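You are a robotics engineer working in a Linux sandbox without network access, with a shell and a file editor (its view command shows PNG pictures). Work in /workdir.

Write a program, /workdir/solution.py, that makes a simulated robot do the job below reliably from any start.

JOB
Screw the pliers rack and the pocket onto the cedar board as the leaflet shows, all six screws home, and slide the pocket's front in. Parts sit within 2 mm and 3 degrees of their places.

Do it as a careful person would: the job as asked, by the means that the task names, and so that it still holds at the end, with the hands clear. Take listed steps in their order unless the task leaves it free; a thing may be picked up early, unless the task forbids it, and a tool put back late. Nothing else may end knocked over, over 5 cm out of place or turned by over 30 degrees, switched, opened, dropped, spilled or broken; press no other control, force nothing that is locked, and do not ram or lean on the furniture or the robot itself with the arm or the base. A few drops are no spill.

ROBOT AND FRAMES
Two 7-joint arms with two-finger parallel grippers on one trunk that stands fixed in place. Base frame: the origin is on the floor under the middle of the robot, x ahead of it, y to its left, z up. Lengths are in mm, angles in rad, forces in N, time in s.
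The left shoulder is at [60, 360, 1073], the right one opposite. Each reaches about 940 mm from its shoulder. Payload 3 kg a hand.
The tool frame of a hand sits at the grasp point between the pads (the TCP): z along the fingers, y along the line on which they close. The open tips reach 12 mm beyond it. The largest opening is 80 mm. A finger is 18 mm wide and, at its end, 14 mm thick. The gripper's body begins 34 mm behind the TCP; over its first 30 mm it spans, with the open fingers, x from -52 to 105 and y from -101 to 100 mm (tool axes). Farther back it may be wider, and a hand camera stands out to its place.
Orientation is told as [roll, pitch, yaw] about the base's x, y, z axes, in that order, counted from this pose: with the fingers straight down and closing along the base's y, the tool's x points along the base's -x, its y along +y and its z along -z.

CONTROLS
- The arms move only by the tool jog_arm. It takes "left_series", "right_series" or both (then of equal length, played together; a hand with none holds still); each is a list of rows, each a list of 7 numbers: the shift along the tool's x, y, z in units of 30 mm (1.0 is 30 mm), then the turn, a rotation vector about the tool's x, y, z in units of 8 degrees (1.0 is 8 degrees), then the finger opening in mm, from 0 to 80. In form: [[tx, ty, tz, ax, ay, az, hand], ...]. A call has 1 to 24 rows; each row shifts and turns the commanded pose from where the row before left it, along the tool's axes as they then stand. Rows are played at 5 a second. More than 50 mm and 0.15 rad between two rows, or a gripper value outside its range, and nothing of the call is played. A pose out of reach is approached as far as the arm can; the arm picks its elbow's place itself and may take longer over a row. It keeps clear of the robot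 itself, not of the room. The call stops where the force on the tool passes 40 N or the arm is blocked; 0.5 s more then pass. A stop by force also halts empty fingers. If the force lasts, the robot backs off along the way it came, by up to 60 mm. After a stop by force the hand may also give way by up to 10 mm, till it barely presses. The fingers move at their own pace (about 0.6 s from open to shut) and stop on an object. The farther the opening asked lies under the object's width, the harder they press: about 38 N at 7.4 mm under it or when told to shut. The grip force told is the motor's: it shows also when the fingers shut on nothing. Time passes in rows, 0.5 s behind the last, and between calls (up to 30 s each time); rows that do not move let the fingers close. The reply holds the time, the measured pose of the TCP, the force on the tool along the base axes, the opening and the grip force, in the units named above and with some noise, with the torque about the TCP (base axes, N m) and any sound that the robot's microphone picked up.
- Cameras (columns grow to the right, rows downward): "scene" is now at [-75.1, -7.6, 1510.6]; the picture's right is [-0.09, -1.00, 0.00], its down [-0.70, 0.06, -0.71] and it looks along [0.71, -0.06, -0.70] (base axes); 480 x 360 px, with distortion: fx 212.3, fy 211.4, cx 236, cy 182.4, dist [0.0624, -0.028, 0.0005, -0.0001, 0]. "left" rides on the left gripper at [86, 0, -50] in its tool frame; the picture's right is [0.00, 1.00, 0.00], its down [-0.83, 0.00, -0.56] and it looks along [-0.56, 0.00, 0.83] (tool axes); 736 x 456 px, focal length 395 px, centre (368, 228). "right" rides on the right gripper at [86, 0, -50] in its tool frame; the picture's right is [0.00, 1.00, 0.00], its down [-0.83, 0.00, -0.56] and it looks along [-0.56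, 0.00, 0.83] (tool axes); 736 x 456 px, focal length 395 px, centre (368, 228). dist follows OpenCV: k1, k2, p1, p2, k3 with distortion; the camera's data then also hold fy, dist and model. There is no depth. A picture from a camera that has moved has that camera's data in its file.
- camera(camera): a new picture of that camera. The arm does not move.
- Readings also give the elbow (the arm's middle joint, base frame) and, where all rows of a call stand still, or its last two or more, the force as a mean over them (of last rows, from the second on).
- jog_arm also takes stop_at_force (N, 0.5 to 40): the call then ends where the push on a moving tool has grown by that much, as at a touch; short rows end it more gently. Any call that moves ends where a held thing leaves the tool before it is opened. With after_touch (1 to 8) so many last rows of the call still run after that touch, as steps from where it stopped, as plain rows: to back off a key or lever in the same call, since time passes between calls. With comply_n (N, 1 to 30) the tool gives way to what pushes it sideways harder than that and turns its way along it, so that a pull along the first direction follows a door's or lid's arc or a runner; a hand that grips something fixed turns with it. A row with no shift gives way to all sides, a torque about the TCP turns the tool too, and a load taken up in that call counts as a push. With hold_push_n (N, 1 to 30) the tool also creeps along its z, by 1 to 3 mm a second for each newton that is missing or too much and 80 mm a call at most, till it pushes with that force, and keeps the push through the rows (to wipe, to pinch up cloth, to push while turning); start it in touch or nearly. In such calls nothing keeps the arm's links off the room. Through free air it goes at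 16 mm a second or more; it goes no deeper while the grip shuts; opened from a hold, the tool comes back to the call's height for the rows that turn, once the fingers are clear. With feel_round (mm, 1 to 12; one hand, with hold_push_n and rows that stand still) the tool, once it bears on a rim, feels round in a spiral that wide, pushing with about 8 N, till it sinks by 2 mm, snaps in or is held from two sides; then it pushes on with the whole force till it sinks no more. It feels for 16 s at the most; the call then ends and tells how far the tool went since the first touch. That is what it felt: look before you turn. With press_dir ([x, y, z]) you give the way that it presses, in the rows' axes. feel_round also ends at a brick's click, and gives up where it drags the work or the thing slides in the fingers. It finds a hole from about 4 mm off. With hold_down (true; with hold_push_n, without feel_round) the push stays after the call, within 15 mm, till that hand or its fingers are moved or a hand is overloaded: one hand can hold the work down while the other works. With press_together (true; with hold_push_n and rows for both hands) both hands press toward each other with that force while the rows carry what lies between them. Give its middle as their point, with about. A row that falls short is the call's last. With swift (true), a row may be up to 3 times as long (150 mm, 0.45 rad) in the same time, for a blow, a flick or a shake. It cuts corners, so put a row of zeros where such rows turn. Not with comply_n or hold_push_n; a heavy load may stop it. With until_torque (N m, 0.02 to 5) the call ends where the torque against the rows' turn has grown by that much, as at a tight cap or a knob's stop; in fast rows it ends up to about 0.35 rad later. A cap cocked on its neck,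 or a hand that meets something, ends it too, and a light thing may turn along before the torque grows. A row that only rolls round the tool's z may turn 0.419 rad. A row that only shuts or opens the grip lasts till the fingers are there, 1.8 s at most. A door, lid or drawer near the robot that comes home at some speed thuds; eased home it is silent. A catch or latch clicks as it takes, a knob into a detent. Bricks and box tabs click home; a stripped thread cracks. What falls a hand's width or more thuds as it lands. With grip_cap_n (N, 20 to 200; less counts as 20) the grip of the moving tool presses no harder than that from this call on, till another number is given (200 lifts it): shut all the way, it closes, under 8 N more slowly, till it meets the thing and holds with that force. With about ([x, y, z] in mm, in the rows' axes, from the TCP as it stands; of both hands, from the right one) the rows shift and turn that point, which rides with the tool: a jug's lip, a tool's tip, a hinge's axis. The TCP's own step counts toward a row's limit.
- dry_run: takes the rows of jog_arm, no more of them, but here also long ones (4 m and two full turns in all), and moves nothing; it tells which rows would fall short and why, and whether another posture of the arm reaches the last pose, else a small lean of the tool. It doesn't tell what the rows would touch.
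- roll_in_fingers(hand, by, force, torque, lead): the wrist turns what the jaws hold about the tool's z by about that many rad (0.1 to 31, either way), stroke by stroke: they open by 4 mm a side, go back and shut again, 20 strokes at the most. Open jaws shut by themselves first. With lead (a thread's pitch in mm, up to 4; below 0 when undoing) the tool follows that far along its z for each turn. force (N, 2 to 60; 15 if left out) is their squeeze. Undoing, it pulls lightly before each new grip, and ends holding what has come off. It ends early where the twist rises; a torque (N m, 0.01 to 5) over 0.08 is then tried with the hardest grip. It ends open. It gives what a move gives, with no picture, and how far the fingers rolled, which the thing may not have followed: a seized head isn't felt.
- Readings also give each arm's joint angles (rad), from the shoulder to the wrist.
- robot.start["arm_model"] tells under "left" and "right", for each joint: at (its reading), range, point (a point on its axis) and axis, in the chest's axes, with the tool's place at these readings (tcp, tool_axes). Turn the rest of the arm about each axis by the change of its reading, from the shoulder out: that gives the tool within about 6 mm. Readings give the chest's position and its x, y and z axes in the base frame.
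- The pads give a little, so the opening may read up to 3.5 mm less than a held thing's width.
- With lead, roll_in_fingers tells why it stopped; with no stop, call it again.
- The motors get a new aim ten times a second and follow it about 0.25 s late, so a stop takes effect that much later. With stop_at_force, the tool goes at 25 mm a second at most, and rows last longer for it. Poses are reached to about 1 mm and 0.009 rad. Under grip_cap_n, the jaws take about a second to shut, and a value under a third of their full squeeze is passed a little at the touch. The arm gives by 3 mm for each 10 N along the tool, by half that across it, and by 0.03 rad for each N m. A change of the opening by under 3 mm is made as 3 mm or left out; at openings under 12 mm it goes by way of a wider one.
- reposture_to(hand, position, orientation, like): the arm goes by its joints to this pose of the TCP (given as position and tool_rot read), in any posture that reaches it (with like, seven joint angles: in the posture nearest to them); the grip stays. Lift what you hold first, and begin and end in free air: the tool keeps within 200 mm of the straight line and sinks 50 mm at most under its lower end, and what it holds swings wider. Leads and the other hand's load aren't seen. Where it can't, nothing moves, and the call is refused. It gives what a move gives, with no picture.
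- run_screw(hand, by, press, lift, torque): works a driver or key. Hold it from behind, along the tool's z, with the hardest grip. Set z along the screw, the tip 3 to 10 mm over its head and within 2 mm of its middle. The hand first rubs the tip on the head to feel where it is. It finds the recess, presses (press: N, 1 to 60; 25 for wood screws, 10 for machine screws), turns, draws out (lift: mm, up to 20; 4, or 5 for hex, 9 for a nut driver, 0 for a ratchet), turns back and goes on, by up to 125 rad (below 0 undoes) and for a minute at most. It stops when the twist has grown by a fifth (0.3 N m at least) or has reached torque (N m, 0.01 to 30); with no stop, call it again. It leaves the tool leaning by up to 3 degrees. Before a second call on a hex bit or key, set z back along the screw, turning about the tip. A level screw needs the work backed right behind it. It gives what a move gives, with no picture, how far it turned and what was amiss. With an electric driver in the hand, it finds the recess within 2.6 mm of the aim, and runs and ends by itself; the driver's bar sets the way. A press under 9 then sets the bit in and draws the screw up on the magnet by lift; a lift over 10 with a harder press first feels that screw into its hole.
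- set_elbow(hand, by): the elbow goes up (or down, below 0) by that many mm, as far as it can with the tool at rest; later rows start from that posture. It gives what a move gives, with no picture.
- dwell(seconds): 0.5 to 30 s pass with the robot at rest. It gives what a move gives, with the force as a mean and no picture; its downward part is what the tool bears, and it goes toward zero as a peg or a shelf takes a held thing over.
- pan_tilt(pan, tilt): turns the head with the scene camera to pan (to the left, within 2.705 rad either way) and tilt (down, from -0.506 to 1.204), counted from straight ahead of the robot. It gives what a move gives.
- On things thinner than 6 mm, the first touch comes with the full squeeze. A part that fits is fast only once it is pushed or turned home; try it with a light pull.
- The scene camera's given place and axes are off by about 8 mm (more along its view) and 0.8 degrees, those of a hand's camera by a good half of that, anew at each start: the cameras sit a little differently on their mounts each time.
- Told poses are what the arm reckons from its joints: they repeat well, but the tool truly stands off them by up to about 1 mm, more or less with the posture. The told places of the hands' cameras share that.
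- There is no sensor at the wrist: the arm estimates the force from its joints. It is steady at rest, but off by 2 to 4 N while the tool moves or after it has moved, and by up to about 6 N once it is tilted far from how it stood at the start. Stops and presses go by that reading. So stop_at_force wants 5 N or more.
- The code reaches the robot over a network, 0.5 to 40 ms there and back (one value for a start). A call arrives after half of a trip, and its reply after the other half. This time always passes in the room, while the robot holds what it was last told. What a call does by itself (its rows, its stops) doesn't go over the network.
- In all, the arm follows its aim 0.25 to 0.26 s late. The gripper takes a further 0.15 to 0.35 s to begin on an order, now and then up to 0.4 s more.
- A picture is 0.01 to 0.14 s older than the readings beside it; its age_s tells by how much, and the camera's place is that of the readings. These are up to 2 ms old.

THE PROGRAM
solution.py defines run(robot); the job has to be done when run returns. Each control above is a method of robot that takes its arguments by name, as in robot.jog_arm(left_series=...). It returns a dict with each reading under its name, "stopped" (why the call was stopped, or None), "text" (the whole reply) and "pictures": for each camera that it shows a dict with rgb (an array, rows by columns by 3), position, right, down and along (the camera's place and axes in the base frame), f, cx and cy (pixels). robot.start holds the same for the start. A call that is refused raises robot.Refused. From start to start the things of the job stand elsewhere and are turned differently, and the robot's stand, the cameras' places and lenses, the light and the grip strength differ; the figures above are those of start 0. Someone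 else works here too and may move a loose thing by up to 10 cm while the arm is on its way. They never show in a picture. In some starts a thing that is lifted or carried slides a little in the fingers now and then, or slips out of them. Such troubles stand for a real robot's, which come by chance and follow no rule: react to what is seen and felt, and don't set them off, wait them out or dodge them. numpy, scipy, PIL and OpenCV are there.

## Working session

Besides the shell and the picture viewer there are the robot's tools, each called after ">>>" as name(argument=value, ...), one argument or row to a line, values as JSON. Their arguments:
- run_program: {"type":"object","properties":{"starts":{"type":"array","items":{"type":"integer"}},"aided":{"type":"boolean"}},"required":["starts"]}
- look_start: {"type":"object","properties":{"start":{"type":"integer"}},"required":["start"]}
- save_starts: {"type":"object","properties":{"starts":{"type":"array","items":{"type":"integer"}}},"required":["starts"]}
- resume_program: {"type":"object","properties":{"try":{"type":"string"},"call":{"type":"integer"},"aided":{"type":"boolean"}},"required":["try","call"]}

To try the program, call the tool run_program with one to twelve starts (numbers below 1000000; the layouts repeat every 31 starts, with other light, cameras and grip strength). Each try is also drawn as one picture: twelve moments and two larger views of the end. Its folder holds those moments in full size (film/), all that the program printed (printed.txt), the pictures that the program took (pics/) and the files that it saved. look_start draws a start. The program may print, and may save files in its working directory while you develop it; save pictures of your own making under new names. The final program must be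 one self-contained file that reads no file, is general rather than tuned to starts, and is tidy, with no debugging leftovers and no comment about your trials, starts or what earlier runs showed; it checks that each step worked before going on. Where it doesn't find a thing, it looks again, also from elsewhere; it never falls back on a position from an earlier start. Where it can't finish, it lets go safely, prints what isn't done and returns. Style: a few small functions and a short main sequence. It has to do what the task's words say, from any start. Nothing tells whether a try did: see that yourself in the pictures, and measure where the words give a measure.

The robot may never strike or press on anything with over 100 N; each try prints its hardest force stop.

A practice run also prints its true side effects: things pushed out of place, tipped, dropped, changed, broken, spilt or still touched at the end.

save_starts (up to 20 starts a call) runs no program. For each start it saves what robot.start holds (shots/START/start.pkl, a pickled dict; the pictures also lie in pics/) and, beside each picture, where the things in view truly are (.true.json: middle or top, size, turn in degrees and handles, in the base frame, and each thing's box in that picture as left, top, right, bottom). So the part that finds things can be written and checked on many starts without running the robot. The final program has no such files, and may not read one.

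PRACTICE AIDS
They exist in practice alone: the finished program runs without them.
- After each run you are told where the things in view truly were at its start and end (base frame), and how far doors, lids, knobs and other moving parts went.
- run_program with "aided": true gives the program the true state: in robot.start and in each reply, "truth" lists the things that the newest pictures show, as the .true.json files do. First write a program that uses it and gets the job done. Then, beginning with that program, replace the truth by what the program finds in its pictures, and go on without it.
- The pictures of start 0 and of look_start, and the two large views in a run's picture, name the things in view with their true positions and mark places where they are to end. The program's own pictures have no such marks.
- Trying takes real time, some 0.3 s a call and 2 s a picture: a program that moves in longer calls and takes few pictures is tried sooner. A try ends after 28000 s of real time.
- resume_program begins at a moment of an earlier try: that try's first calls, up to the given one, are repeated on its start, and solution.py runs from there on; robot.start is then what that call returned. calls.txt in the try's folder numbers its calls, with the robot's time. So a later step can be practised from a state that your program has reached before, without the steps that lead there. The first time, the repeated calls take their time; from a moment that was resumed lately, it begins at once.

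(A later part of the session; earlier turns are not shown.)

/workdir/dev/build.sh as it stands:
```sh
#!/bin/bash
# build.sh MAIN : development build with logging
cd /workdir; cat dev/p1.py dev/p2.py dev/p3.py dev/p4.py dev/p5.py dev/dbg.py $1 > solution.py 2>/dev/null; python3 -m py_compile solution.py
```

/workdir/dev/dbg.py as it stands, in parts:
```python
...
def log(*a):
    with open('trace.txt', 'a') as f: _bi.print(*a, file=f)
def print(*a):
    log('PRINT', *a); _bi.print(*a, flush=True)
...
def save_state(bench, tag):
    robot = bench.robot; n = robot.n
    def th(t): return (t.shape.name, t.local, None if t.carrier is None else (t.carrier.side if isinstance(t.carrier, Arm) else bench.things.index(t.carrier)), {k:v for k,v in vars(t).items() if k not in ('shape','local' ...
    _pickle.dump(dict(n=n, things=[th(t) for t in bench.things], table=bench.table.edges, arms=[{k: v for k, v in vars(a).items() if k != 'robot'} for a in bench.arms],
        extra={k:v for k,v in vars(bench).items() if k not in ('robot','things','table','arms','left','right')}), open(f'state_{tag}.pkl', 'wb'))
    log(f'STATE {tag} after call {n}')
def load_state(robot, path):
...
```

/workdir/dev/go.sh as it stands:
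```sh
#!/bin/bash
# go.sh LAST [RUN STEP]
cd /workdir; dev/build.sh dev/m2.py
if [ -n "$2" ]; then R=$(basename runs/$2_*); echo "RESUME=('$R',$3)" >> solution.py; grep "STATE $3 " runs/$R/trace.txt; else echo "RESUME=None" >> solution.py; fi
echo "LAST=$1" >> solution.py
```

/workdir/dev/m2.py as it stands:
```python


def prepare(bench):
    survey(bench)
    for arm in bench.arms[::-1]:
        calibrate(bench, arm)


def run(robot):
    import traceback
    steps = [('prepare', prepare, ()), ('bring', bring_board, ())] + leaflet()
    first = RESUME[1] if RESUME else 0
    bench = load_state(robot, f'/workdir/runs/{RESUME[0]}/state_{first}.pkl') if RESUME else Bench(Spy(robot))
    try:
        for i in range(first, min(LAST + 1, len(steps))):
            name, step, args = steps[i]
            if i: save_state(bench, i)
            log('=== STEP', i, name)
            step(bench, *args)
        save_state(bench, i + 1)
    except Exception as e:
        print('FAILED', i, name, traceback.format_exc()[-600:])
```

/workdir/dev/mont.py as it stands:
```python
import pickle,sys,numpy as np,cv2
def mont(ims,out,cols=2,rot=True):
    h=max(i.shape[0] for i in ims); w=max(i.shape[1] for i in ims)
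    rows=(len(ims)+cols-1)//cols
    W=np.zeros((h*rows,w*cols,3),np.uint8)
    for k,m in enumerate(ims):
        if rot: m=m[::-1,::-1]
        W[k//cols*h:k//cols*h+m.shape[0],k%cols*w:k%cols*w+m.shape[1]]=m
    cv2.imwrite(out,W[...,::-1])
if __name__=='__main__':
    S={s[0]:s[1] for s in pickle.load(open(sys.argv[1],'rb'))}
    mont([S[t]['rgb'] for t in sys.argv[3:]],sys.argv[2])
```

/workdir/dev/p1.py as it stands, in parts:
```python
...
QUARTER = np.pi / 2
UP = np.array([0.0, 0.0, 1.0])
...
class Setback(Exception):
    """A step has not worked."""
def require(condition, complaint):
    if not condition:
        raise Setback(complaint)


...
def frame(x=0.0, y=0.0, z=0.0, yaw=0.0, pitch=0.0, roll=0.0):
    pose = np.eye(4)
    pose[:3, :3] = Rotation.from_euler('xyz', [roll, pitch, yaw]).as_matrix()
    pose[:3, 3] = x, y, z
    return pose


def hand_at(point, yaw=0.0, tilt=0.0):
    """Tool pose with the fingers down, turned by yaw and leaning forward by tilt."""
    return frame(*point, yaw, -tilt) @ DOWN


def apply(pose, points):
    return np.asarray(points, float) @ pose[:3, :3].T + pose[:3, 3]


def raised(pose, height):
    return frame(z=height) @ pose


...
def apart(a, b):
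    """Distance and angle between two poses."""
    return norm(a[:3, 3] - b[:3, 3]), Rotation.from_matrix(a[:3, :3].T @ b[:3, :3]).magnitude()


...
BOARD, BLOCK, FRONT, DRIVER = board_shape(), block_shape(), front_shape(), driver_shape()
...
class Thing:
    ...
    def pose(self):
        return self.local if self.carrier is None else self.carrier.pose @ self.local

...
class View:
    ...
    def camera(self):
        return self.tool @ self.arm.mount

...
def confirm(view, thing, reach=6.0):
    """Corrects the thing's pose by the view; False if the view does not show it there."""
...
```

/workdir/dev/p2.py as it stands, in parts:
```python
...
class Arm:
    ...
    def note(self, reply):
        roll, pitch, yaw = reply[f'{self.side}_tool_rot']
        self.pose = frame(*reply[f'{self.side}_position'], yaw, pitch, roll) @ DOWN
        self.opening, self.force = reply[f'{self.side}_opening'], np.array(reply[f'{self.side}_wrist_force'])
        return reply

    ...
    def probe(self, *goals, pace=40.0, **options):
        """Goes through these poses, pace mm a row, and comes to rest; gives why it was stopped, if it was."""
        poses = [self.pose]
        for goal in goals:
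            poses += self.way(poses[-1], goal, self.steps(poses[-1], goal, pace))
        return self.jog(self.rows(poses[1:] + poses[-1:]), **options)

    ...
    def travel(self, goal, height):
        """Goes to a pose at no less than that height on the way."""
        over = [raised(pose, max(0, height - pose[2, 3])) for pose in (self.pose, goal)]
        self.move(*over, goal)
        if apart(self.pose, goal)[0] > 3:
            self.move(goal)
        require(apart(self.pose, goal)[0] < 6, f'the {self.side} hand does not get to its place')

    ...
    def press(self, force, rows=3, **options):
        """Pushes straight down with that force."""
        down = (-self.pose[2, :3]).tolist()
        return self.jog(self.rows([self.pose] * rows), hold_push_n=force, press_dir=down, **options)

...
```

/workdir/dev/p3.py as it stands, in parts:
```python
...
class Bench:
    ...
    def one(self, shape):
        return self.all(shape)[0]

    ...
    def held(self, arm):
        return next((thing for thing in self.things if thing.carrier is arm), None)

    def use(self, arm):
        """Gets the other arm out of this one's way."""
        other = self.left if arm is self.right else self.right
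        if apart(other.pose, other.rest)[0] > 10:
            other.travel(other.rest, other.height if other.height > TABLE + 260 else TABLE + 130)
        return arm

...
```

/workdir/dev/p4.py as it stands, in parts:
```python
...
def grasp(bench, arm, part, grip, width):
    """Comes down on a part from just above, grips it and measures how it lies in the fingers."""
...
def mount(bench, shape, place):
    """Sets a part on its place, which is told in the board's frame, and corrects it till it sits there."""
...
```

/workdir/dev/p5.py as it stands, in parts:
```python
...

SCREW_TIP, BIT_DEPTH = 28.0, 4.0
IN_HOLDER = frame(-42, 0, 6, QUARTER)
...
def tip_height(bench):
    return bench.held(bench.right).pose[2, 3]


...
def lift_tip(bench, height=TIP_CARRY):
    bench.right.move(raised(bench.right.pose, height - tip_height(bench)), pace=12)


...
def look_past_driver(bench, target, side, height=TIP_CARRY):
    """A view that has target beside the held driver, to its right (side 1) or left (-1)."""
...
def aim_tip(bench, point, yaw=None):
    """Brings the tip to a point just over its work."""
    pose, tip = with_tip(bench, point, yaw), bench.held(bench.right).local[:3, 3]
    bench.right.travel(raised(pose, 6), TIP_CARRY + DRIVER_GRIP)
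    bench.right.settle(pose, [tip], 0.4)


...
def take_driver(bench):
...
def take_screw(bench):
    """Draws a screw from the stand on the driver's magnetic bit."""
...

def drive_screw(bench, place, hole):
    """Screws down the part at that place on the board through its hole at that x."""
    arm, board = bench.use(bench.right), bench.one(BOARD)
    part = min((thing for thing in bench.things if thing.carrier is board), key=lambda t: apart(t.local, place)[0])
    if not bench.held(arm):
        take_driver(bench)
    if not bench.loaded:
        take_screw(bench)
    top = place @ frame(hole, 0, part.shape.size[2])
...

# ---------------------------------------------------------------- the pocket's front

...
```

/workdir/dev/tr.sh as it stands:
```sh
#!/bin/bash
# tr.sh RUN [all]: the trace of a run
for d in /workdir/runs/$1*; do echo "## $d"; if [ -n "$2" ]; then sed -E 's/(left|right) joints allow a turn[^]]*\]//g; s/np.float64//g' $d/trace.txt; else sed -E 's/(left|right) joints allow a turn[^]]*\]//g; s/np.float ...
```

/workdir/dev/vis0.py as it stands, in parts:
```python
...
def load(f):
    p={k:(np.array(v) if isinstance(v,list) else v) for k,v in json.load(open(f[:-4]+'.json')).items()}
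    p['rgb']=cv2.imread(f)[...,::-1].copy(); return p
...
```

View /workdir/pics/m.png

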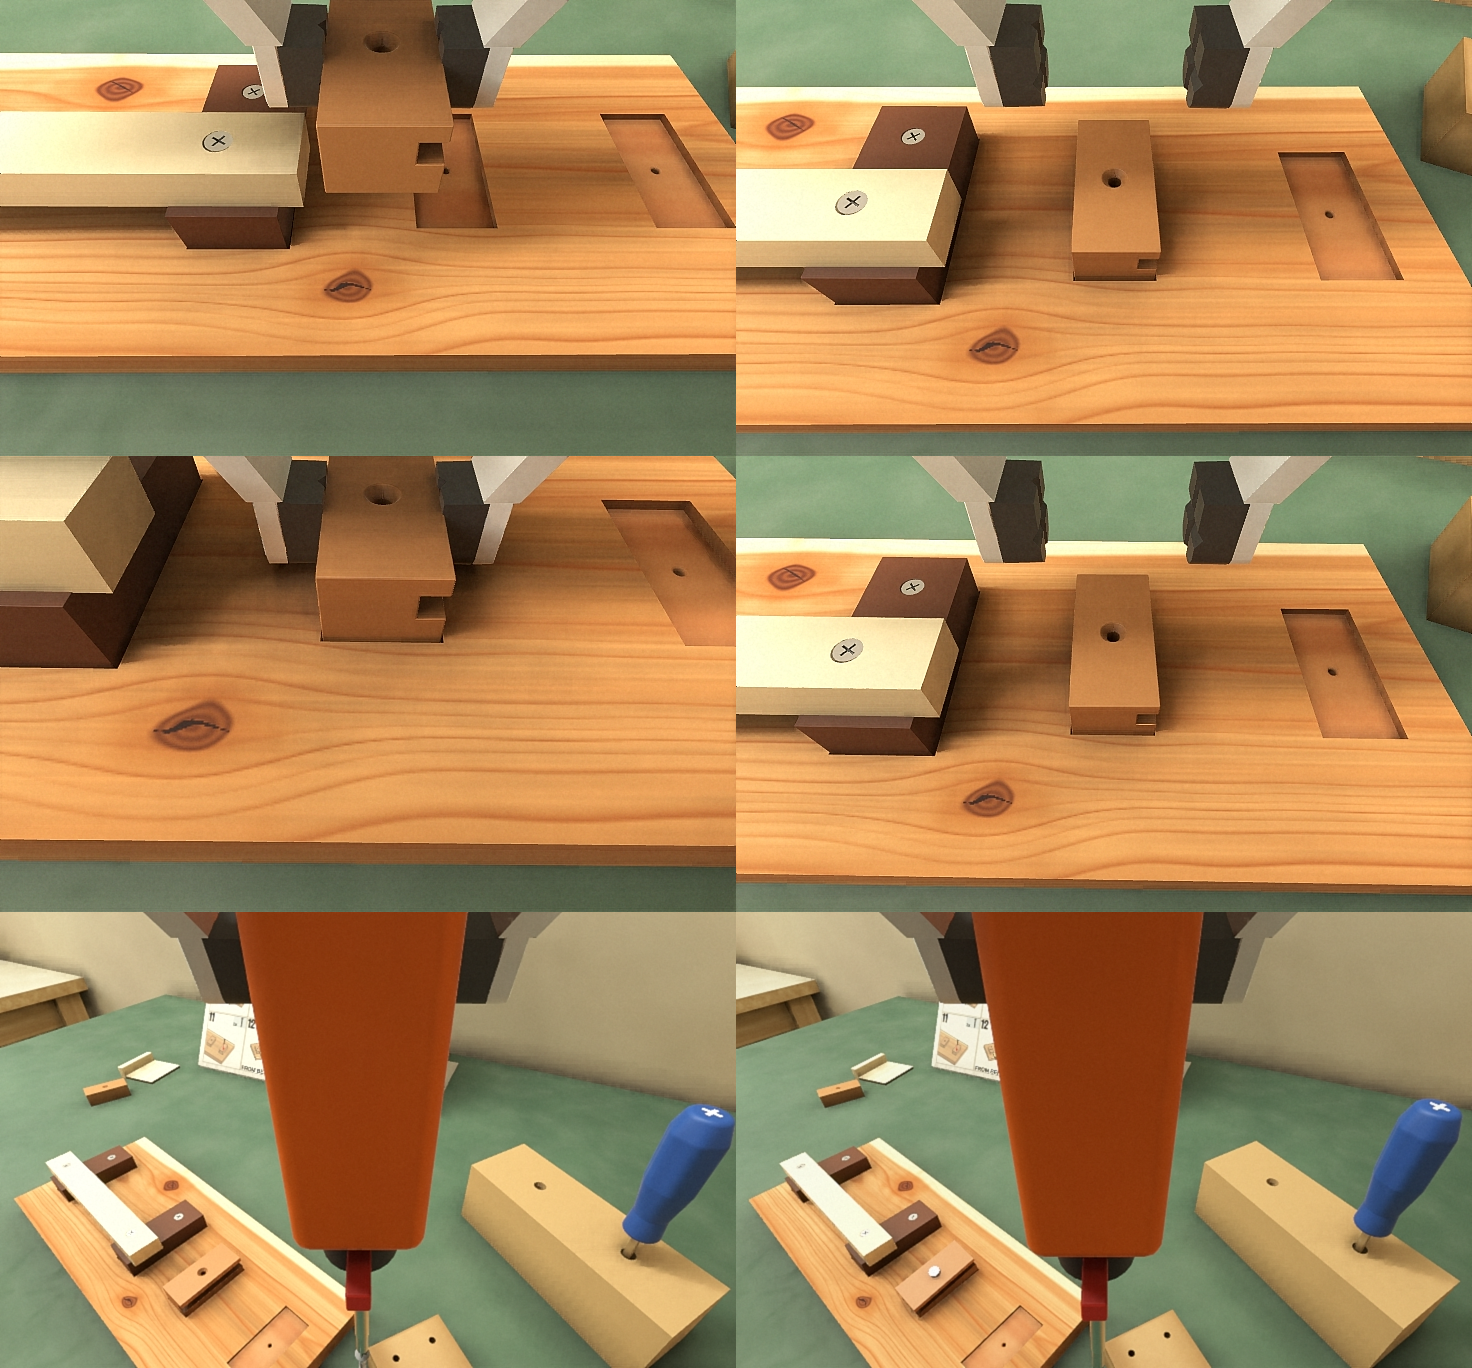

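```bash
cd /workdir; dev/tr.sh 021 all | grep -v "  head" | cut -c1-330 | sed -n '/STEP 7/,/STEP 8/p' | tail -26;  dev/tr.sh 021 all | grep -v "  head" | cut -c1-330 | tail -32 | head -24
```

```text
  #204 jog_arm {'right': 3} t=302.1 | [675.6, 159.4, 1017.9] [0.0, -0.295, 0.696] F[1.2, 2.2, -1.7] T[-0.21, 0.18, -0.08] o42.0 g39.3 
  #205 jog_arm {'right': 11, 'stop_at_force': 7} t=304.1 | [675.5, 160.2, 1014.0] [-0.002, -0.299, 0.698] F[1.3, 1.9, -0.2] T[-0.24, 0.12, -0.02] o42.0 g39.1  stopped in row 8 (right hand): the force on the tool changed by as much as was asked; the commanded pose now lies on the row's line, as far along as the tool got
   entry stopped [ 0.5  1.3 26.7]
  #206 jog_arm {'right': 3, 'hold_push_n': 10, 'press_dir': [0.29, 0.0, 0.96], 'feel_round': 3} t=307.5 | [675.9, 160.3, 999.3] [-0.005, -0.297, 0.703] F[0.6, 0.5, -0.5] T[-0.02, 0.26, -0.04] o42.0 g39.1  the right tool went since the first touch: [0.0, 0.1, -14.4] stopped in row 3 (right hand): it sank and bears again, or is he
   felt [ 0.9  0.7 12. ]
  #207 jog_arm {'right': 5, 'hold_push_n': 25, 'press_dir': [0.29, 0.0, 0.96]} t=309.0 | [675.7, 160.3, 995.7] [-0.005, -0.297, 0.707] F[-1.5, -1.2, 17.6] T[-0.27, 0.41, 0.23] o42.0 g39.0 
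   driving [0.7 0.7 8.4]
  #208 jog_arm {'right': 5, 'hold_push_n': 25, 'press_dir': [0.29, 0.0, 0.96]} t=310.6 | [676.3, 160.9, 991.4] [-0.007, -0.298, 0.71] F[-0.5, -1.6, 18.3] T[-0.3, 0.39, 0.32] o42.0 g39.5 
   driving [1.7 1.1 4.1]
  #209 jog_arm {'right': 5, 'hold_push_n': 25, 'press_dir': [0.29, 0.01, 0.96]} t=312.1 | [676.4, 160.9, 988.0] [-0.005, -0.3, 0.714] F[-0.7, -1.0, 19.0] T[-0.35, 0.25, 0.4] o42.0 g39.0 
   driving [1.9 1.7 0.7]
  #210 jog_arm {'right': 5, 'hold_push_n': 25, 'press_dir': [0.3, 0.0, 0.96]} t=313.6 | [676.3, 161.6, 985.5] [-0.009, -0.3, 0.716] F[-0.8, -2.1, 19.1] T[-0.3, 0.21, 0.28] o42.0 g39.6 
   driving [ 2.3  1.8 -1.8]
  #211 jog_arm {'right': 5, 'hold_push_n': 25, 'press_dir': [0.3, 0.01, 0.96]} t=315.1 | [676.4, 161.3, 984.2] [-0.009, -0.302, 0.721] F[-0.7, -1.5, 21.4] T[-0.45, 0.28, 0.5] o42.0 g39.3 
   driving [ 2.7  1.8 -3.1]
  #212 jog_arm {'right': 5, 'hold_push_n': 25, 'press_dir': [0.3, 0.01, 0.95]} t=316.6 | [676.5, 161.3, 984.2] [-0.009, -0.302, 0.719] F[-0.6, -1.4, 21.4] T[-0.45, 0.27, 0.51] o42.0 g39.2 
   driving [ 2.8  1.8 -3.1]
  #213 jog_arm {'right': 6} t=318.4 | [676.3, 160.9, 1023.3] [-0.005, -0.295, 0.702] F[0.2, 1.0, -3.2] T[-0.17, -0.07, -0.07] o42.0 g39.1 
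  #214 jog_arm {'right': 7} t=320.3 | [696.1, 10.6, 1040.8] [-0.005, -0.295, 0.702] F[0.6, 2.3, -3.1] T[-0.38, 0.11, -0.13] o42.0 g39.6 
  #215 camera {'camera': 'right'} t=None
driver [-2.5, 0.3, 0.1, -0.0, 0.73, 0.09] tip in tool [59.85, 0.26, 188.29]
confirm board [665.9, 12.0, 739.9, -101.2] [1.52 0.   0.93 0.81]
confirm pliers bar [660.8, 89.8, 775.9, -101.35] [0.42 0.   0.87 0.88]
screwed 3.1016479717069387 [-1.9, 0.4] 0.0 [ 0.17 -0.25  0.73]
STATE 8 after call 215
=== STEP 8 a screw of the bar
  #311 jog_arm {'right': 3} t=452.3 | [652.3, -52.1, 1004.0] [0.002, -0.332, 0.48] F[0.9, 2.5, -1.8] T[-0.5, 0.15, -0.07] o42.0 g39.7 
  #312 jog_arm {'right': 3} t=453.4 | [651.7, -52.3, 1003.5] [-0.003, -0.319, 0.481] F[1.1, 1.8, -1.1] T[-0.37, 0.21, -0.1] o42.0 g39.7 
  #313 jog_arm {'right': 3} t=454.6 | [652.2, -52.3, 1003.7] [-0.007, -0.328, 0.483] F[1.4, 1.8, -1.3] T[-0.32, 0.3, -0.19] o42.0 g39.6 
  #314 jog_arm {'right': 3} t=455.7 | [651.2, -52.0, 1004.1] [0.001, -0.331, 0.471] F[1.1, 0.7, -2.5] T[-0.09, 0.17, -0.1] o42.0 g39.4 
  #315 jog_arm {'right': 3} t=456.8 | [651.7, -51.9, 1003.5] [-0.003, -0.319, 0.482] F[-0.3, 0.6, -1.3] T[-0.23, 0.19, -0.17] o42.0 g39.1 
  #316 jog_arm {'right': 3} t=457.9 | [652.0, -52.0, 1003.8] [-0.003, -0.319, 0.482] F[-0.1, 0.8, -1.8] T[-0.16, 0.01, 0.03] o42.0 g39.5 
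  #317 jog_arm {'right': 3} t=459.1 | [651.6, -52.7, 1003.3] [-0.007, -0.326, 0.475] F[0.7, 0.8, -1.4] T[-0.21, 0.12, 0.07] o42.0 g39.2 
  #318 jog_arm {'right': 3} t=460.2 | [651.8, -52.4, 1003.4] [-0.002, -0.33, 0.478] F[1.1, 1.8, -0.3] T[-0.37, 0.23, -0.11] o42.0 g38.9 
  #319 jog_arm {'right': 3} t=461.3 | [652.1, -52.3, 1003.7] [-0.002, -0.33, 0.478] F[0.0, 1.0, -0.6] T[-0.38, 0.13, -0.01] o42.0 g39.2 
  #320 jog_arm {'right': 11, 'stop_at_force': 7} t=464.0 | [651.9, -52.0, 990.0] [-0.002, -0.328, 0.478] F[0.0, -1.0, -1.5] T[0.11, 0.2, -0.15] o42.0 g39.7 
  #321 jog_arm {'right': 5, 'hold_push_n': 25, 'press_dir': [0.32, 0.0, 0.95]} t=465.5 | [653.6, -52.2, 979.3] [-0.01, -0.34, 0.483] F[-0.1, -1.3, 23.9] T[-0.59, 0.4, 0.07] o42.0 g39.8 
   driving [5.1 0.2 6.7]
  #322 jog_arm {'right': 5, 'hold_push_n': 25, 'press_dir': [0.33, 0.01, 0.94]} t=467.1 | [653.4, -51.7, 980.4] [-0.009, -0.33, 0.48] F[-0.8, -0.6, 22.4] T[-0.59, 0.27, -0.05] o42.0 g39.7 
   driving [ 3.  -0.   7.8]
  #323 jog_arm {'right': 7} t=469.0 | [652.1, -53.3, 1024.5] [0.0, -0.323, 0.478] F[-0.1, 0.8, -3.3] T[-0.2, 0.18, -0.14] o42.0 g39.3 
  #324 jog_arm {'right': 8} t=471.1 | [625.1, -216.8, 1040.0] [-0.002, -0.323, 0.471] F[1.8, 0.4, -2.7] T[-0.1, 0.14, -0.15] o42.0 g39.5 
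  #325 camera {'camera': 'right'} t=None
driver [-8.5, -0.3, 0.5, -0.01, 2.49, -0.11] tip in tool [70.85, -0.19, 184.03]
confirm board [663.8, 12.4, 739.2, -101.44] [1.01 0.01 0.78 0.75]
confirm grooved block [649.5, -51.0, 755.2, -8.86] [1.65 0.04 0.7  0.22]
screwed -7.812948433199836 [-1.5, 1.6] 0.75 [ 0.18 -0.25  0.72]
PRINT FAILED 10 a screw of the left block Traceback (most recent call last):
  File "solution.py", line 1227, in run
    step(bench, *args)
```

```bash
cd /workdir; python3 -c "
import json;d=json.load(open('shots/26/pics/000_left.true.json'));print(d if isinstance(d,list) else d.keys())" | cut -c1-900; ls shots/26/pics; dev/tr.sh 021 all | grep -A8 "^   driving \[ 3. " | head -3; grep -n "#206" runs/021_start26/trace.txt | cut -c1-900; grep "#32[12]" runs/021_start26/trace.txt | cut -c1-900
```

```text
dict_keys(['time_s', 'things'])
000_left.json
000_left.png
000_left.true.json
000_right.json
000_right.png
000_right.true.json
000_scene.json
000_scene.png
000_scene.true.json
   driving [ 3.  -0.   7.8]
  #323 jog_arm {'right': 7} t=469.0 | [652.1, -53.3, 1024.5] [0.0, -0.323, 0.478] F[-0.1, 0.8, -3.3] T[-0.2, 0.18, -0.14] o42.0 g39.3 
  #324 jog_arm {'right': 8} t=471.1 | [625.1, -216.8, 1040.0] [-0.002, -0.323, 0.471] F[1.8, 0.4, -2.7] T[-0.1, 0.14, -0.15] o42.0 g39.5 
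77:  #206 jog_arm {'right': 3, 'hold_push_n': 10, 'press_dir': [0.29, 0.0, 0.96], 'feel_round': 3} t=307.5 | [675.9, 160.3, 999.3] [-0.005, -0.297, 0.703] F[0.6, 0.5, -0.5] T[-0.02, 0.26, -0.04] o42.0 g39.1 right joints allow a turn about the tool's z of: [2.094, -4.014] the right tool went since the first touch: [0.0, 0.1, -14.4] stopped in row 3 (right hand): it sank and bears again, or is held from two sides; the commanded pose is now the measured one
  #321 jog_arm {'right': 5, 'hold_push_n': 25, 'press_dir': [0.32, 0.0, 0.95]} t=465.5 | [653.6, -52.2, 979.3] [-0.01, -0.34, 0.483] F[-0.1, -1.3, 23.9] T[-0.59, 0.4, 0.07] o42.0 g39.8 right joints allow a turn about the tool's z of: [2.618, -4.189]
  #322 jog_arm {'right': 5, 'hold_push_n': 25, 'press_dir': [0.33, 0.01, 0.94]} t=467.1 | [653.4, -51.7, 980.4] [-0.009, -0.33, 0.48] F[-0.8, -0.6, 22.4] T[-0.59, 0.27, -0.05] o42.0 g39.7 right joints allow a turn about the tool's z of: [2.618, -4.189]
```

View /workdir/runs/021_start26/film.png

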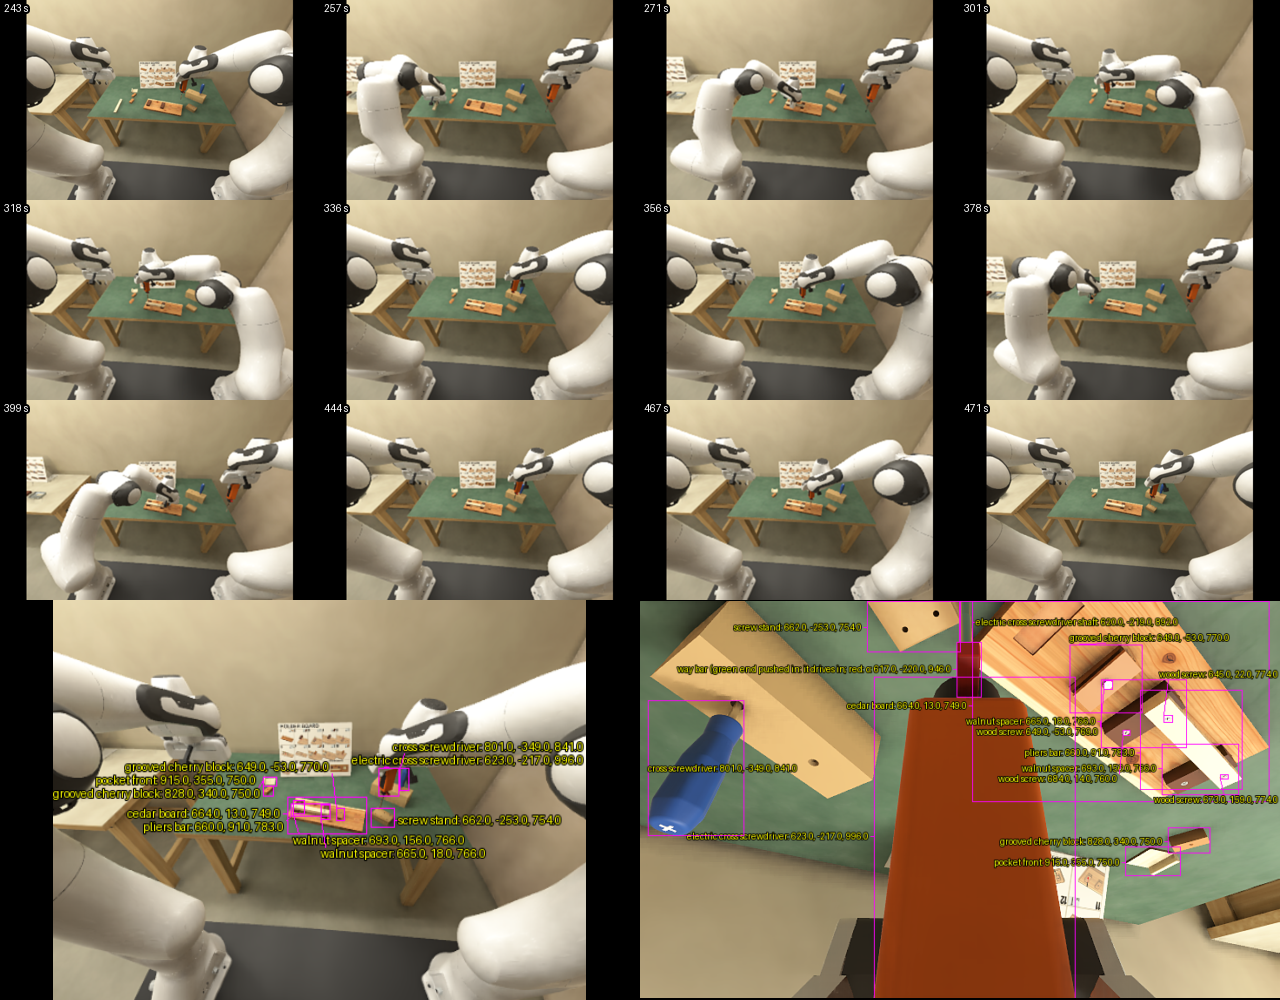

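```bash
cd /workdir; cat > dev/m3.py <<'E'


def run(robot):
    bench = load_state(robot, '/workdir/runs/021_start26/state_10.pkl')
    place, hole = frame(66, 0, 16, QUARTER), 0
    arm, board = bench.use(bench.right), bench.one(BOARD)
    part = min((thing for thing in bench.things if thing.carrier is board), key=lambda t: apart(t.local, place)[0])
    take_screw(bench)
    top = place @ frame(hole, 0, part.shape.size[2])
    view = look_past_driver(bench, (board.pose @ top)[:3, 3], -1)
    confirm(view, board); confirm(view, part, 3)
    mouth = (board.pose @ top)[:3, 3]
    L = bench.left
    L.travel(hand_at(mouth + [0, 215, 85], -1.57, 1.0), 0)
    aim_tip(bench, mouth + (SCREW_TIP + 3) * UP)
    save_state(bench, 'aimed')
    def show(tag):
        r = bench.robot.camera(camera='left')
        T = [(t['name'][:8], t.get('middle')) for t in r['truth'] if ('screw' in t['name'] or 'block' in t['name']) and 'middle' in t and norm(np.array(t['middle'][:2]) - mouth[:2]) < 15]
        log(tag, np.round(bench.held(arm).pose[:3, 3] - mouth, 1), T)
    show('aimed')
    arm.probe(raised(arm.pose, -14), pace=1.5, stop_at_force=7); show('entered')
    arm.probe(raised(arm.pose, -14), pace=1.5, stop_at_force=7); show('bottom')
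    for f in (8, 12, 12, 16, 16, 20, 20, 25, 25):
        arm.press(f); show(f'press {f}')
E
dev/build.sh dev/m3.py
```

```text
(no output)
```

>>> resume_program(
  try="021_start26",
  call=292,
  aided=true,
)

```text
start 26: the program ran to its end; ended at 480 s after 49 calls; force stops 0; side effects: hb tools power is still touched; picture: runs/022_start26/film.png
truly, at the start (base frame, mm): cedar board middle [785.0, 77.0, 749.0], turned -102.0 degrees; walnut spacer middle [588.0, 258.0, 750.0], turned -148.0 degrees; walnut spacer middle [630.0, 381.0, 750.0], turned -155.0 degrees; pliers bar middle [590.0, 88.0, 747.0], turned -95.0 degrees; grooved cherry block middle [731.0, 343.0, 750.0], turned 163.0 degrees; grooved cherry block middle [828.0, 340.0, 750.0], turned -25.0 degrees; pocket front middle [915.0, 355.0, 750.0], turned 7.0 degrees; wood screw middle [673.0, -222.0, 761.0], turned -129.0 degrees; wood screw middle [654.0, -245.0, 761.0], turned -129.0 degrees; wood screw middle [636.0, -269.0, 761.0], turned -129.0 degrees; wood screw middle [697.0, -241.0, 761.0], turned -129.0 degrees; wood screw middle [678.0, -264.0, 761.0], turned -129.0 degrees; wood screw middle [659.0, -287.0, 761.0], turned -129.0 degrees; screw stand middle [666.0, -254.0, 754.0], turned -129.0 degrees; cross screwdriver middle [801.0, -349.0, 841.0], turned -123.0 degrees; electric cross screwdriver middle [846.0, -279.0, 899.0], turned -123.0 degrees
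truly, at the end (base frame, mm): cedar board middle [665.0, 13.0, 749.0], turned -101.0 degrees; walnut spacer middle [693.0, 156.0, 766.0], turned 169.0 degrees; walnut spacer middle [666.0, 18.0, 766.0], turned 168.0 degrees; pliers bar middle [660.0, 91.0, 783.0], turned -101.0 degrees; grooved cherry block middle [653.0, -51.0, 766.0], turned 169.0 degrees; grooved cherry block middle [828.0, 340.0, 750.0], turned -25.0 degrees; pocket front middle [915.0, 355.0, 750.0], turned 7.0 degrees; wood screw middle [713.0, 152.0, 760.0], turned 16.0 degrees; wood screw middle [686.0, 14.0, 760.0], turned 24.0 degrees; wood screw middle [674.0, 159.0, 774.0], turned 79.0 degrees; wood screw middle [647.0, 22.0, 774.0], turned 135.0 degrees; wood screw middle [652.0, -52.0, 760.0], turned -156.0 degrees; electric cross screwdriver middle [653.0, -51.0, 926.0], turned -62.0 degrees; way bar (green end pushed in: it drives in; red: o middle [648.0, -53.0, 876.0], slid to 5.0 (shut -5.0, open 5.0); electric cross screwdriver shaft middle [652.0, -51.0, 822.0], turned to -15127.6 degrees (shut 0.0, open 360.0); screw stand middle [662.0, -253.0, 754.0], turned -127.0 degrees
truly, parts that move: way bar (green end pushed in: it drives in; red: o slides from -5 (shut) to 5 (open) mm: 5 at the start, 5 to 5 on the way, 5 at the end; electric cross screwdriver shaft turns from 0 (shut) to 360 (open) degrees: -4871.9 at the start, -15127.6 to -4871.9 on the way, -15127.6 at the end
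```

```bash
cd /workdir; dev/tr.sh 022 all | grep -v "  head" | grep -v camera | cut -c1-200 | tail -36; python3 - <<'E'
import sys,glob,cv2
sys.path.insert(0,'/workdir/dev')
from mont import mont
fs=sorted(glob.glob('/workdir/runs/022_start26/pics/*left.png'))[1:]
print(fs)
mont([cv2.resize(cv2.imread(f)[:330,268:468,::-1],None,fx=1.3,fy=1.3) for f in fs],'/workdir/pics/m.png',cols=6)
E
```

```text
driver [0.1, -0.1, -0.0, 0.0, -0.03, -0.0] tip in tool [62.65, -0.15, 187.29]
confirm board [664.8, 12.3, 739.4, -101.07] [1.8  0.   0.87 0.77]
confirm grooved block [652.0, -52.4, 755.4, -10.6] [0.12 0.01 0.87 0.52]
  #310 jog_arm {'left': 18} t=453.1 | [652.3, 162.5, 861.2] [-0.008, -1.006, -1.564] F[-0.4, -2.9, 2.0] T[0.12, -0.11, 0.32] o35.4 g0.0 
  #311 jog_arm {'right': 8} t=455.4 | [651.5, -51.5, 1010.2] [-0.003, -0.323, 0.478] F[0.2, 0.9, -3.2] T[-0.14, 0.07, -0.17] o42.0 g39.6 
  #312 jog_arm {'right': 3} t=456.5 | [651.8, -52.5, 1003.8] [-0.004, -0.325, 0.478] F[0.3, 0.4, -1.3] T[-0.21, 0.14, -0.06] o42.0 g38.9 
  #313 jog_arm {'right': 3} t=457.6 | [652.2, -52.5, 1004.0] [-0.004, -0.325, 0.487] F[0.1, 0.0, -1.6] T[-0.03, 0.08, -0.05] o42.0 g39.3 
  #314 jog_arm {'right': 3} t=458.8 | [652.1, -52.2, 1004.1] [0.0, -0.316, 0.478] F[0.7, 1.2, -1.4] T[-0.21, 0.09, -0.27] o42.0 g39.7 
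  #315 jog_arm {'right': 3} t=459.9 | [651.5, -52.3, 1003.8] [-0.004, -0.323, 0.478] F[-0.3, 2.4, -1.3] T[-0.38, 0.04, -0.15] o42.0 g39.3 
  #316 jog_arm {'right': 3} t=461.0 | [651.8, -52.1, 1004.2] [0.005, -0.326, 0.476] F[-0.5, 1.1, -1.3] T[-0.34, 0.13, -0.15] o42.0 g39.4 
  #317 jog_arm {'right': 3} t=462.1 | [652.3, -52.0, 1003.4] [-0.004, -0.323, 0.487] F[-0.5, 0.6, -1.2] T[-0.25, 0.04, -0.06] o42.0 g39.1 
  #318 jog_arm {'right': 3} t=463.3 | [652.0, -52.1, 1003.5] [-0.004, -0.323, 0.478] F[-0.4, -0.7, -2.4] T[-0.01, -0.02, -0.14] o42.0 g39.7 
STATE aimed after call 318
aimed [ 0.3 -0.5 30.7] []
  #320 jog_arm {'right': 11, 'stop_at_force': 7} t=466.0 | [652.3, -51.6, 990.3] [-0.004, -0.323, 0.478] F[0.0, 0.7, -1.7] T[-0.1, 0.18, -0.03] o42.0 g39.8 
entered [ 0.6  0.  17.5] []
  #322 jog_arm {'right': 11, 'stop_at_force': 7} t=469.2 | [652.0, -51.9, 979.9] [-0.004, -0.321, 0.48] F[0.3, 1.3, -2.5] T[-0.19, 0.13, 0.14] o42.0 g39.4  stopped in row 11 (right hand): the force on
bottom [-0.1 -0.4  7.1] []
  #324 jog_arm {'right': 3, 'hold_push_n': 8, 'press_dir': [0.32, 0.0, 0.95]} t=470.4 | [652.5, -51.4, 979.6] [-0.004, -0.321, 0.482] F[-0.4, 0.8, 5.1] T[-0.29, 0.29, 0.16] o42.0 g39.2 
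press 8 [0.4 0.1 6.8] []
  #326 jog_arm {'right': 3, 'hold_push_n': 12, 'press_dir': [0.32, 0.0, 0.95]} t=471.5 | [652.7, -51.2, 978.7] [-0.005, -0.318, 0.482] F[-1.2, 0.2, 8.1] T[-0.39, 0.46, 0.17] o42.0 g38.5 
press 12 [ 0.2 -0.2  5.9] []
  #328 jog_arm {'right': 3, 'hold_push_n': 12, 'press_dir': [0.31, 0.0, 0.95]} t=472.7 | [653.0, -51.0, 977.4] [-0.005, -0.318, 0.483] F[-1.1, 0.2, 8.4] T[-0.41, 0.44, 0.2] o42.0 g39.6 
press 12 [0.5 0.  4.6] []
  #330 jog_arm {'right': 3, 'hold_push_n': 16, 'press_dir': [0.31, 0.0, 0.95]} t=473.8 | [652.9, -51.1, 976.1] [-0.005, -0.318, 0.483] F[-1.2, 0.3, 11.1] T[-0.3, 0.51, 0.15] o42.0 g39.5 
press 16 [ 0.4 -0.1  3.3] []
  #332 jog_arm {'right': 3, 'hold_push_n': 16, 'press_dir': [0.31, 0.0, 0.95]} t=475.0 | [652.7, -51.4, 974.6] [-0.003, -0.321, 0.485] F[-1.1, 1.0, 10.8] T[-0.35, 0.4, 0.1] o42.0 g39.3 
press 16 [0.6 0.2 1.8] []
  #334 jog_arm {'right': 3, 'hold_push_n': 20, 'press_dir': [0.32, 0.0, 0.95]} t=476.1 | [652.8, -51.2, 973.1] [-0.005, -0.319, 0.487] F[-1.3, 0.6, 14.1] T[-0.48, 0.33, 0.07] o42.0 g39.1 
press 20 [ 0.5 -0.1  0.3] []
  #336 jog_arm {'right': 3, 'hold_push_n': 20, 'press_dir': [0.31, 0.0, 0.95]} t=477.2 | [652.9, -50.9, 971.6] [-0.007, -0.323, 0.489] F[-1.3, 0.2, 14.8] T[-0.48, 0.43, 0.04] o42.0 g39.2 
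press 20 [ 1.5  0.3 -1.2] []
  #338 jog_arm {'right': 3, 'hold_push_n': 25, 'press_dir': [0.32, 0.01, 0.95]} t=478.4 | [653.4, -50.9, 970.7] [-0.007, -0.325, 0.497] F[-2.4, -0.5, 22.0] T[-0.69, 0.33, 0.34] o42.0 g39.1 
press 25 [ 2.3  0.4 -2.1] []
  #340 jog_arm {'right': 3, 'hold_push_n': 25, 'press_dir': [0.32, 0.01, 0.95]} t=479.5 | [653.4, -50.8, 970.7] [-0.007, -0.326, 0.497] F[-2.2, -0.2, 21.5] T[-0.61, 0.37, 0.39] o42.0 g39.2 
press 25 [ 2.5  0.6 -2.1] []
['/workdir/runs/022_start26/pics/368_left.png', '/workdir/runs/022_start26/pics/370_left.png', '/workdir/runs/022_start26/pics/373_left.png', '/workdir/runs/022_start26/pics/375_left.png', '/workdir/runs/022_start26/pics/377_left.png', '/workdir/runs/022_start26/pics/379_left.png', '/workdir/runs/022_start26/pics/381_left.png', '/workdir/runs/022_start26/pics/383_left.png', '/workdir/runs/022_start26/pics/385_left.png', '/workdir/runs/022_start26/pics/387_left.png', '/workdir/runs/022_start26/pics/389_left.png', '/workdir/runs/022_start26/pics/391_left.png']
```

View /workdir/pics/m.png

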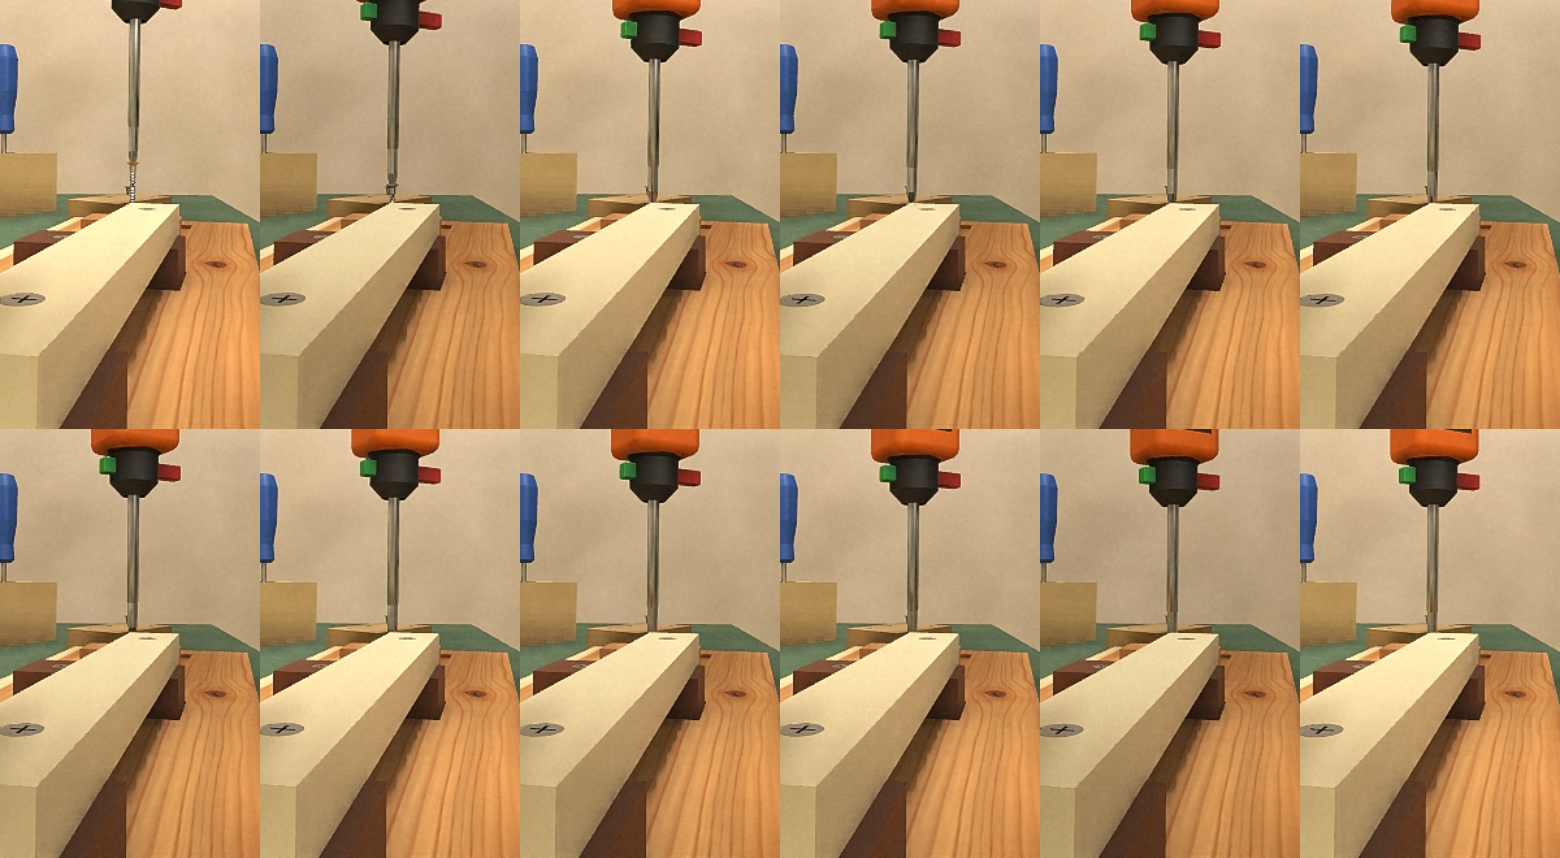

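```bash
cd /workdir
python3 - <<'E'
p='dev/p5.py'; s=open(p).read()
old=s[s.index("def drive_screw"):s.index("# ---------------------------------------------------------------- the pocket's front")]
new='''def drive_to(bench, level, force):
    """Presses the driver, which makes it run, till its tip is down at that level or sinks no more."""
    for _ in range(12):
        before = tip_height(bench)
        require(not bench.right.press(force, 4), 'the driver has been stopped')
        log('   driving', force, np.round(bench.held(bench.right).pose[:3, 3] - bench.mouth, 1), round(bench.right.torque[2], 2))
        if tip_height(bench) < level or before - tip_height(bench) < 0.25:
            break
    return tip_height(bench) < level


def start_screw(bench, home, thread):
    """Lowers the screw through the part and turns it in lightly till it has bitten. Gives the height of its first rest."""
    arm = bench.right
    for _ in range(4):
        arm.probe(raised(arm.pose, home - 2 - tip_height(bench)), pace=1.5, stop_at_force=7)
        rest = tip_height(bench)
        log('   rests', np.round(bench.held(arm).pose[:3, 3] - bench.mouth, 1))
        if rest < home + thread + 5 and drive_to(bench, home + thread - 2.5, 12):
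            return rest
        arm.press(10, feel_round=3)
        log('   felt', np.round(bench.held(arm).pose[:3, 3] - bench.mouth, 1))
    raise Setback('the screw has not found its pilot hole')


def drive_screw(bench, place, hole):
    """Screws down the part at that place on the board through its hole at that x."""
    arm, board = bench.use(bench.right), bench.one(BOARD)
    part = min((thing for thing in bench.things if thing.carrier is board), key=lambda t: apart(t.local, place)[0])
    if not bench.held(arm):
        take_driver(bench)
    if not bench.loaded:
        take_screw(bench)
    top = (place @ frame(hole, 0, part.shape.size[2]))[:3, 3]
    view = look_past_driver(bench, apply(board.pose, top), -1)
    require(confirm(view, board), 'the board is not where it was seen')
    require(confirm(view, part, 3), f'the {part.shape.name} is not on its place')
    mouth = bench.mouth = apply(board.pose, top)
    home = mouth[2] - BIT_DEPTH
    aim_tip(bench, mouth + (SCREW - BIT_DEPTH + 2) * UP)
    idle = arm.torque[2]
    rest = start_screw(bench, home, SCREW - 2.8 - part.shape.size[2])
    drive_to(bench, home + 1.5, 16)
    drive_to(bench, home - 5, 22)
    proud, twist = tip_height(bench) - home, arm.torque[2] - idle
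    lift_tip(bench)
    log('screwed', np.round([rest - home, proud, twist], 2))
    require(proud < 2, 'the screw is not home')
    bench.loaded = False
    require(rest > home + 2 or twist > 0.25, 'the screw has been lost on the way')
    view = look_past_driver(bench, mouth, -1)
    confirm(view, board)
    confirm(view, part, 3)


'''
s=s.replace(old,new).replace("SCREW_TIP, BIT_DEPTH = 28.0, 4.0","SCREW, BIT_DEPTH = 32.0, 3.0")
open(p,'w').write(s)
p='dev/p2.py'; s=open(p).read()
s=s.replace("""        self.opening, self.force = reply[f'{self.side}_opening'], np.array(reply[f'{self.side}_wrist_force'])
""","""        self.opening, self.force, self.torque = (reply[f'{self.side}_{key}'] for key in ('opening', 'wrist_force', 'torque'))
""")
open(p,'w').write(s)
E
dev/go.sh 15 021 10
```

```text
STATE 10 after call 292
```

>>> resume_program(
  try="021_start26",
  call=292,
)

```text
start 26: the program ran to its end; ended at 674 s after 173 calls; force stops 0; side effects: none; picture: runs/023_start26/film.png
truly, at the start (base frame, mm): cedar board middle [785.0, 77.0, 749.0], turned -102.0 degrees; walnut spacer middle [588.0, 258.0, 750.0], turned -148.0 degrees; walnut spacer middle [630.0, 381.0, 750.0], turned -155.0 degrees; pliers bar middle [590.0, 88.0, 747.0], turned -95.0 degrees; grooved cherry block middle [731.0, 343.0, 750.0], turned 163.0 degrees; grooved cherry block middle [828.0, 340.0, 750.0], turned -25.0 degrees; pocket front middle [915.0, 355.0, 750.0], turned 7.0 degrees; wood screw middle [673.0, -222.0, 761.0], turned -129.0 degrees; wood screw middle [654.0, -245.0, 761.0], turned -129.0 degrees; wood screw middle [636.0, -269.0, 761.0], turned -129.0 degrees; wood screw middle [697.0, -241.0, 761.0], turned -129.0 degrees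; wood screw middle [678.0, -264.0, 761.0], turned -129.0 degrees; wood screw middle [659.0, -287.0, 761.0], turned -129.0 degrees; screw stand middle [666.0, -254.0, 754.0], turned -129.0 degrees; cross screwdriver middle [801.0, -349.0, 841.0], turned -123.0 degrees; electric cross screwdriver middle [846.0, -279.0, 899.0], turned -123.0 degrees
truly, at the end (base frame, mm): cedar board middle [633.0, 22.0, 749.0], turned -109.0 degrees; walnut spacer middle [679.0, 159.0, 766.0], turned 161.0 degrees; walnut spacer middle [635.0, 27.0, 766.0], turned 161.0 degrees; pliers bar middle [638.0, 100.0, 783.0], turned -109.0 degrees; grooved cherry block middle [612.0, -41.0, 766.0], turned 162.0 degrees; grooved cherry block middle [586.0, -117.0, 766.0], turned -19.0 degrees; pocket front middle [638.0, -90.0, 775.0], turned -105.0 degrees; wood screw middle [616.0, 33.0, 774.0], turned 128.0 degrees; wood screw middle [612.0, -41.0, 760.0], turned 20.0 degrees; wood screw middle [586.0, -117.0, 760.0], turned 33.0 degrees; screw stand middle [660.0, -251.0, 754.0], turned -128.0 degrees; tool block middle [824.0, -315.0, 775.0], turned -123.0 degrees; cross screwdriver middle [801.0, -349.0, 841.0], turned -123.0 degrees
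truly, parts that move: way bar (green end pushed in: it drives in; red: o slides from -5 (shut) to 5 (open) mm: 5 at the start, 5 to 5 on the way, 5 at the end; electric cross screwdriver shaft turns from 0 (shut) to 360 (open) degrees: -12503.3 at the start, -18078.4 to -12503.3 on the way, -18078.4 at the end
```

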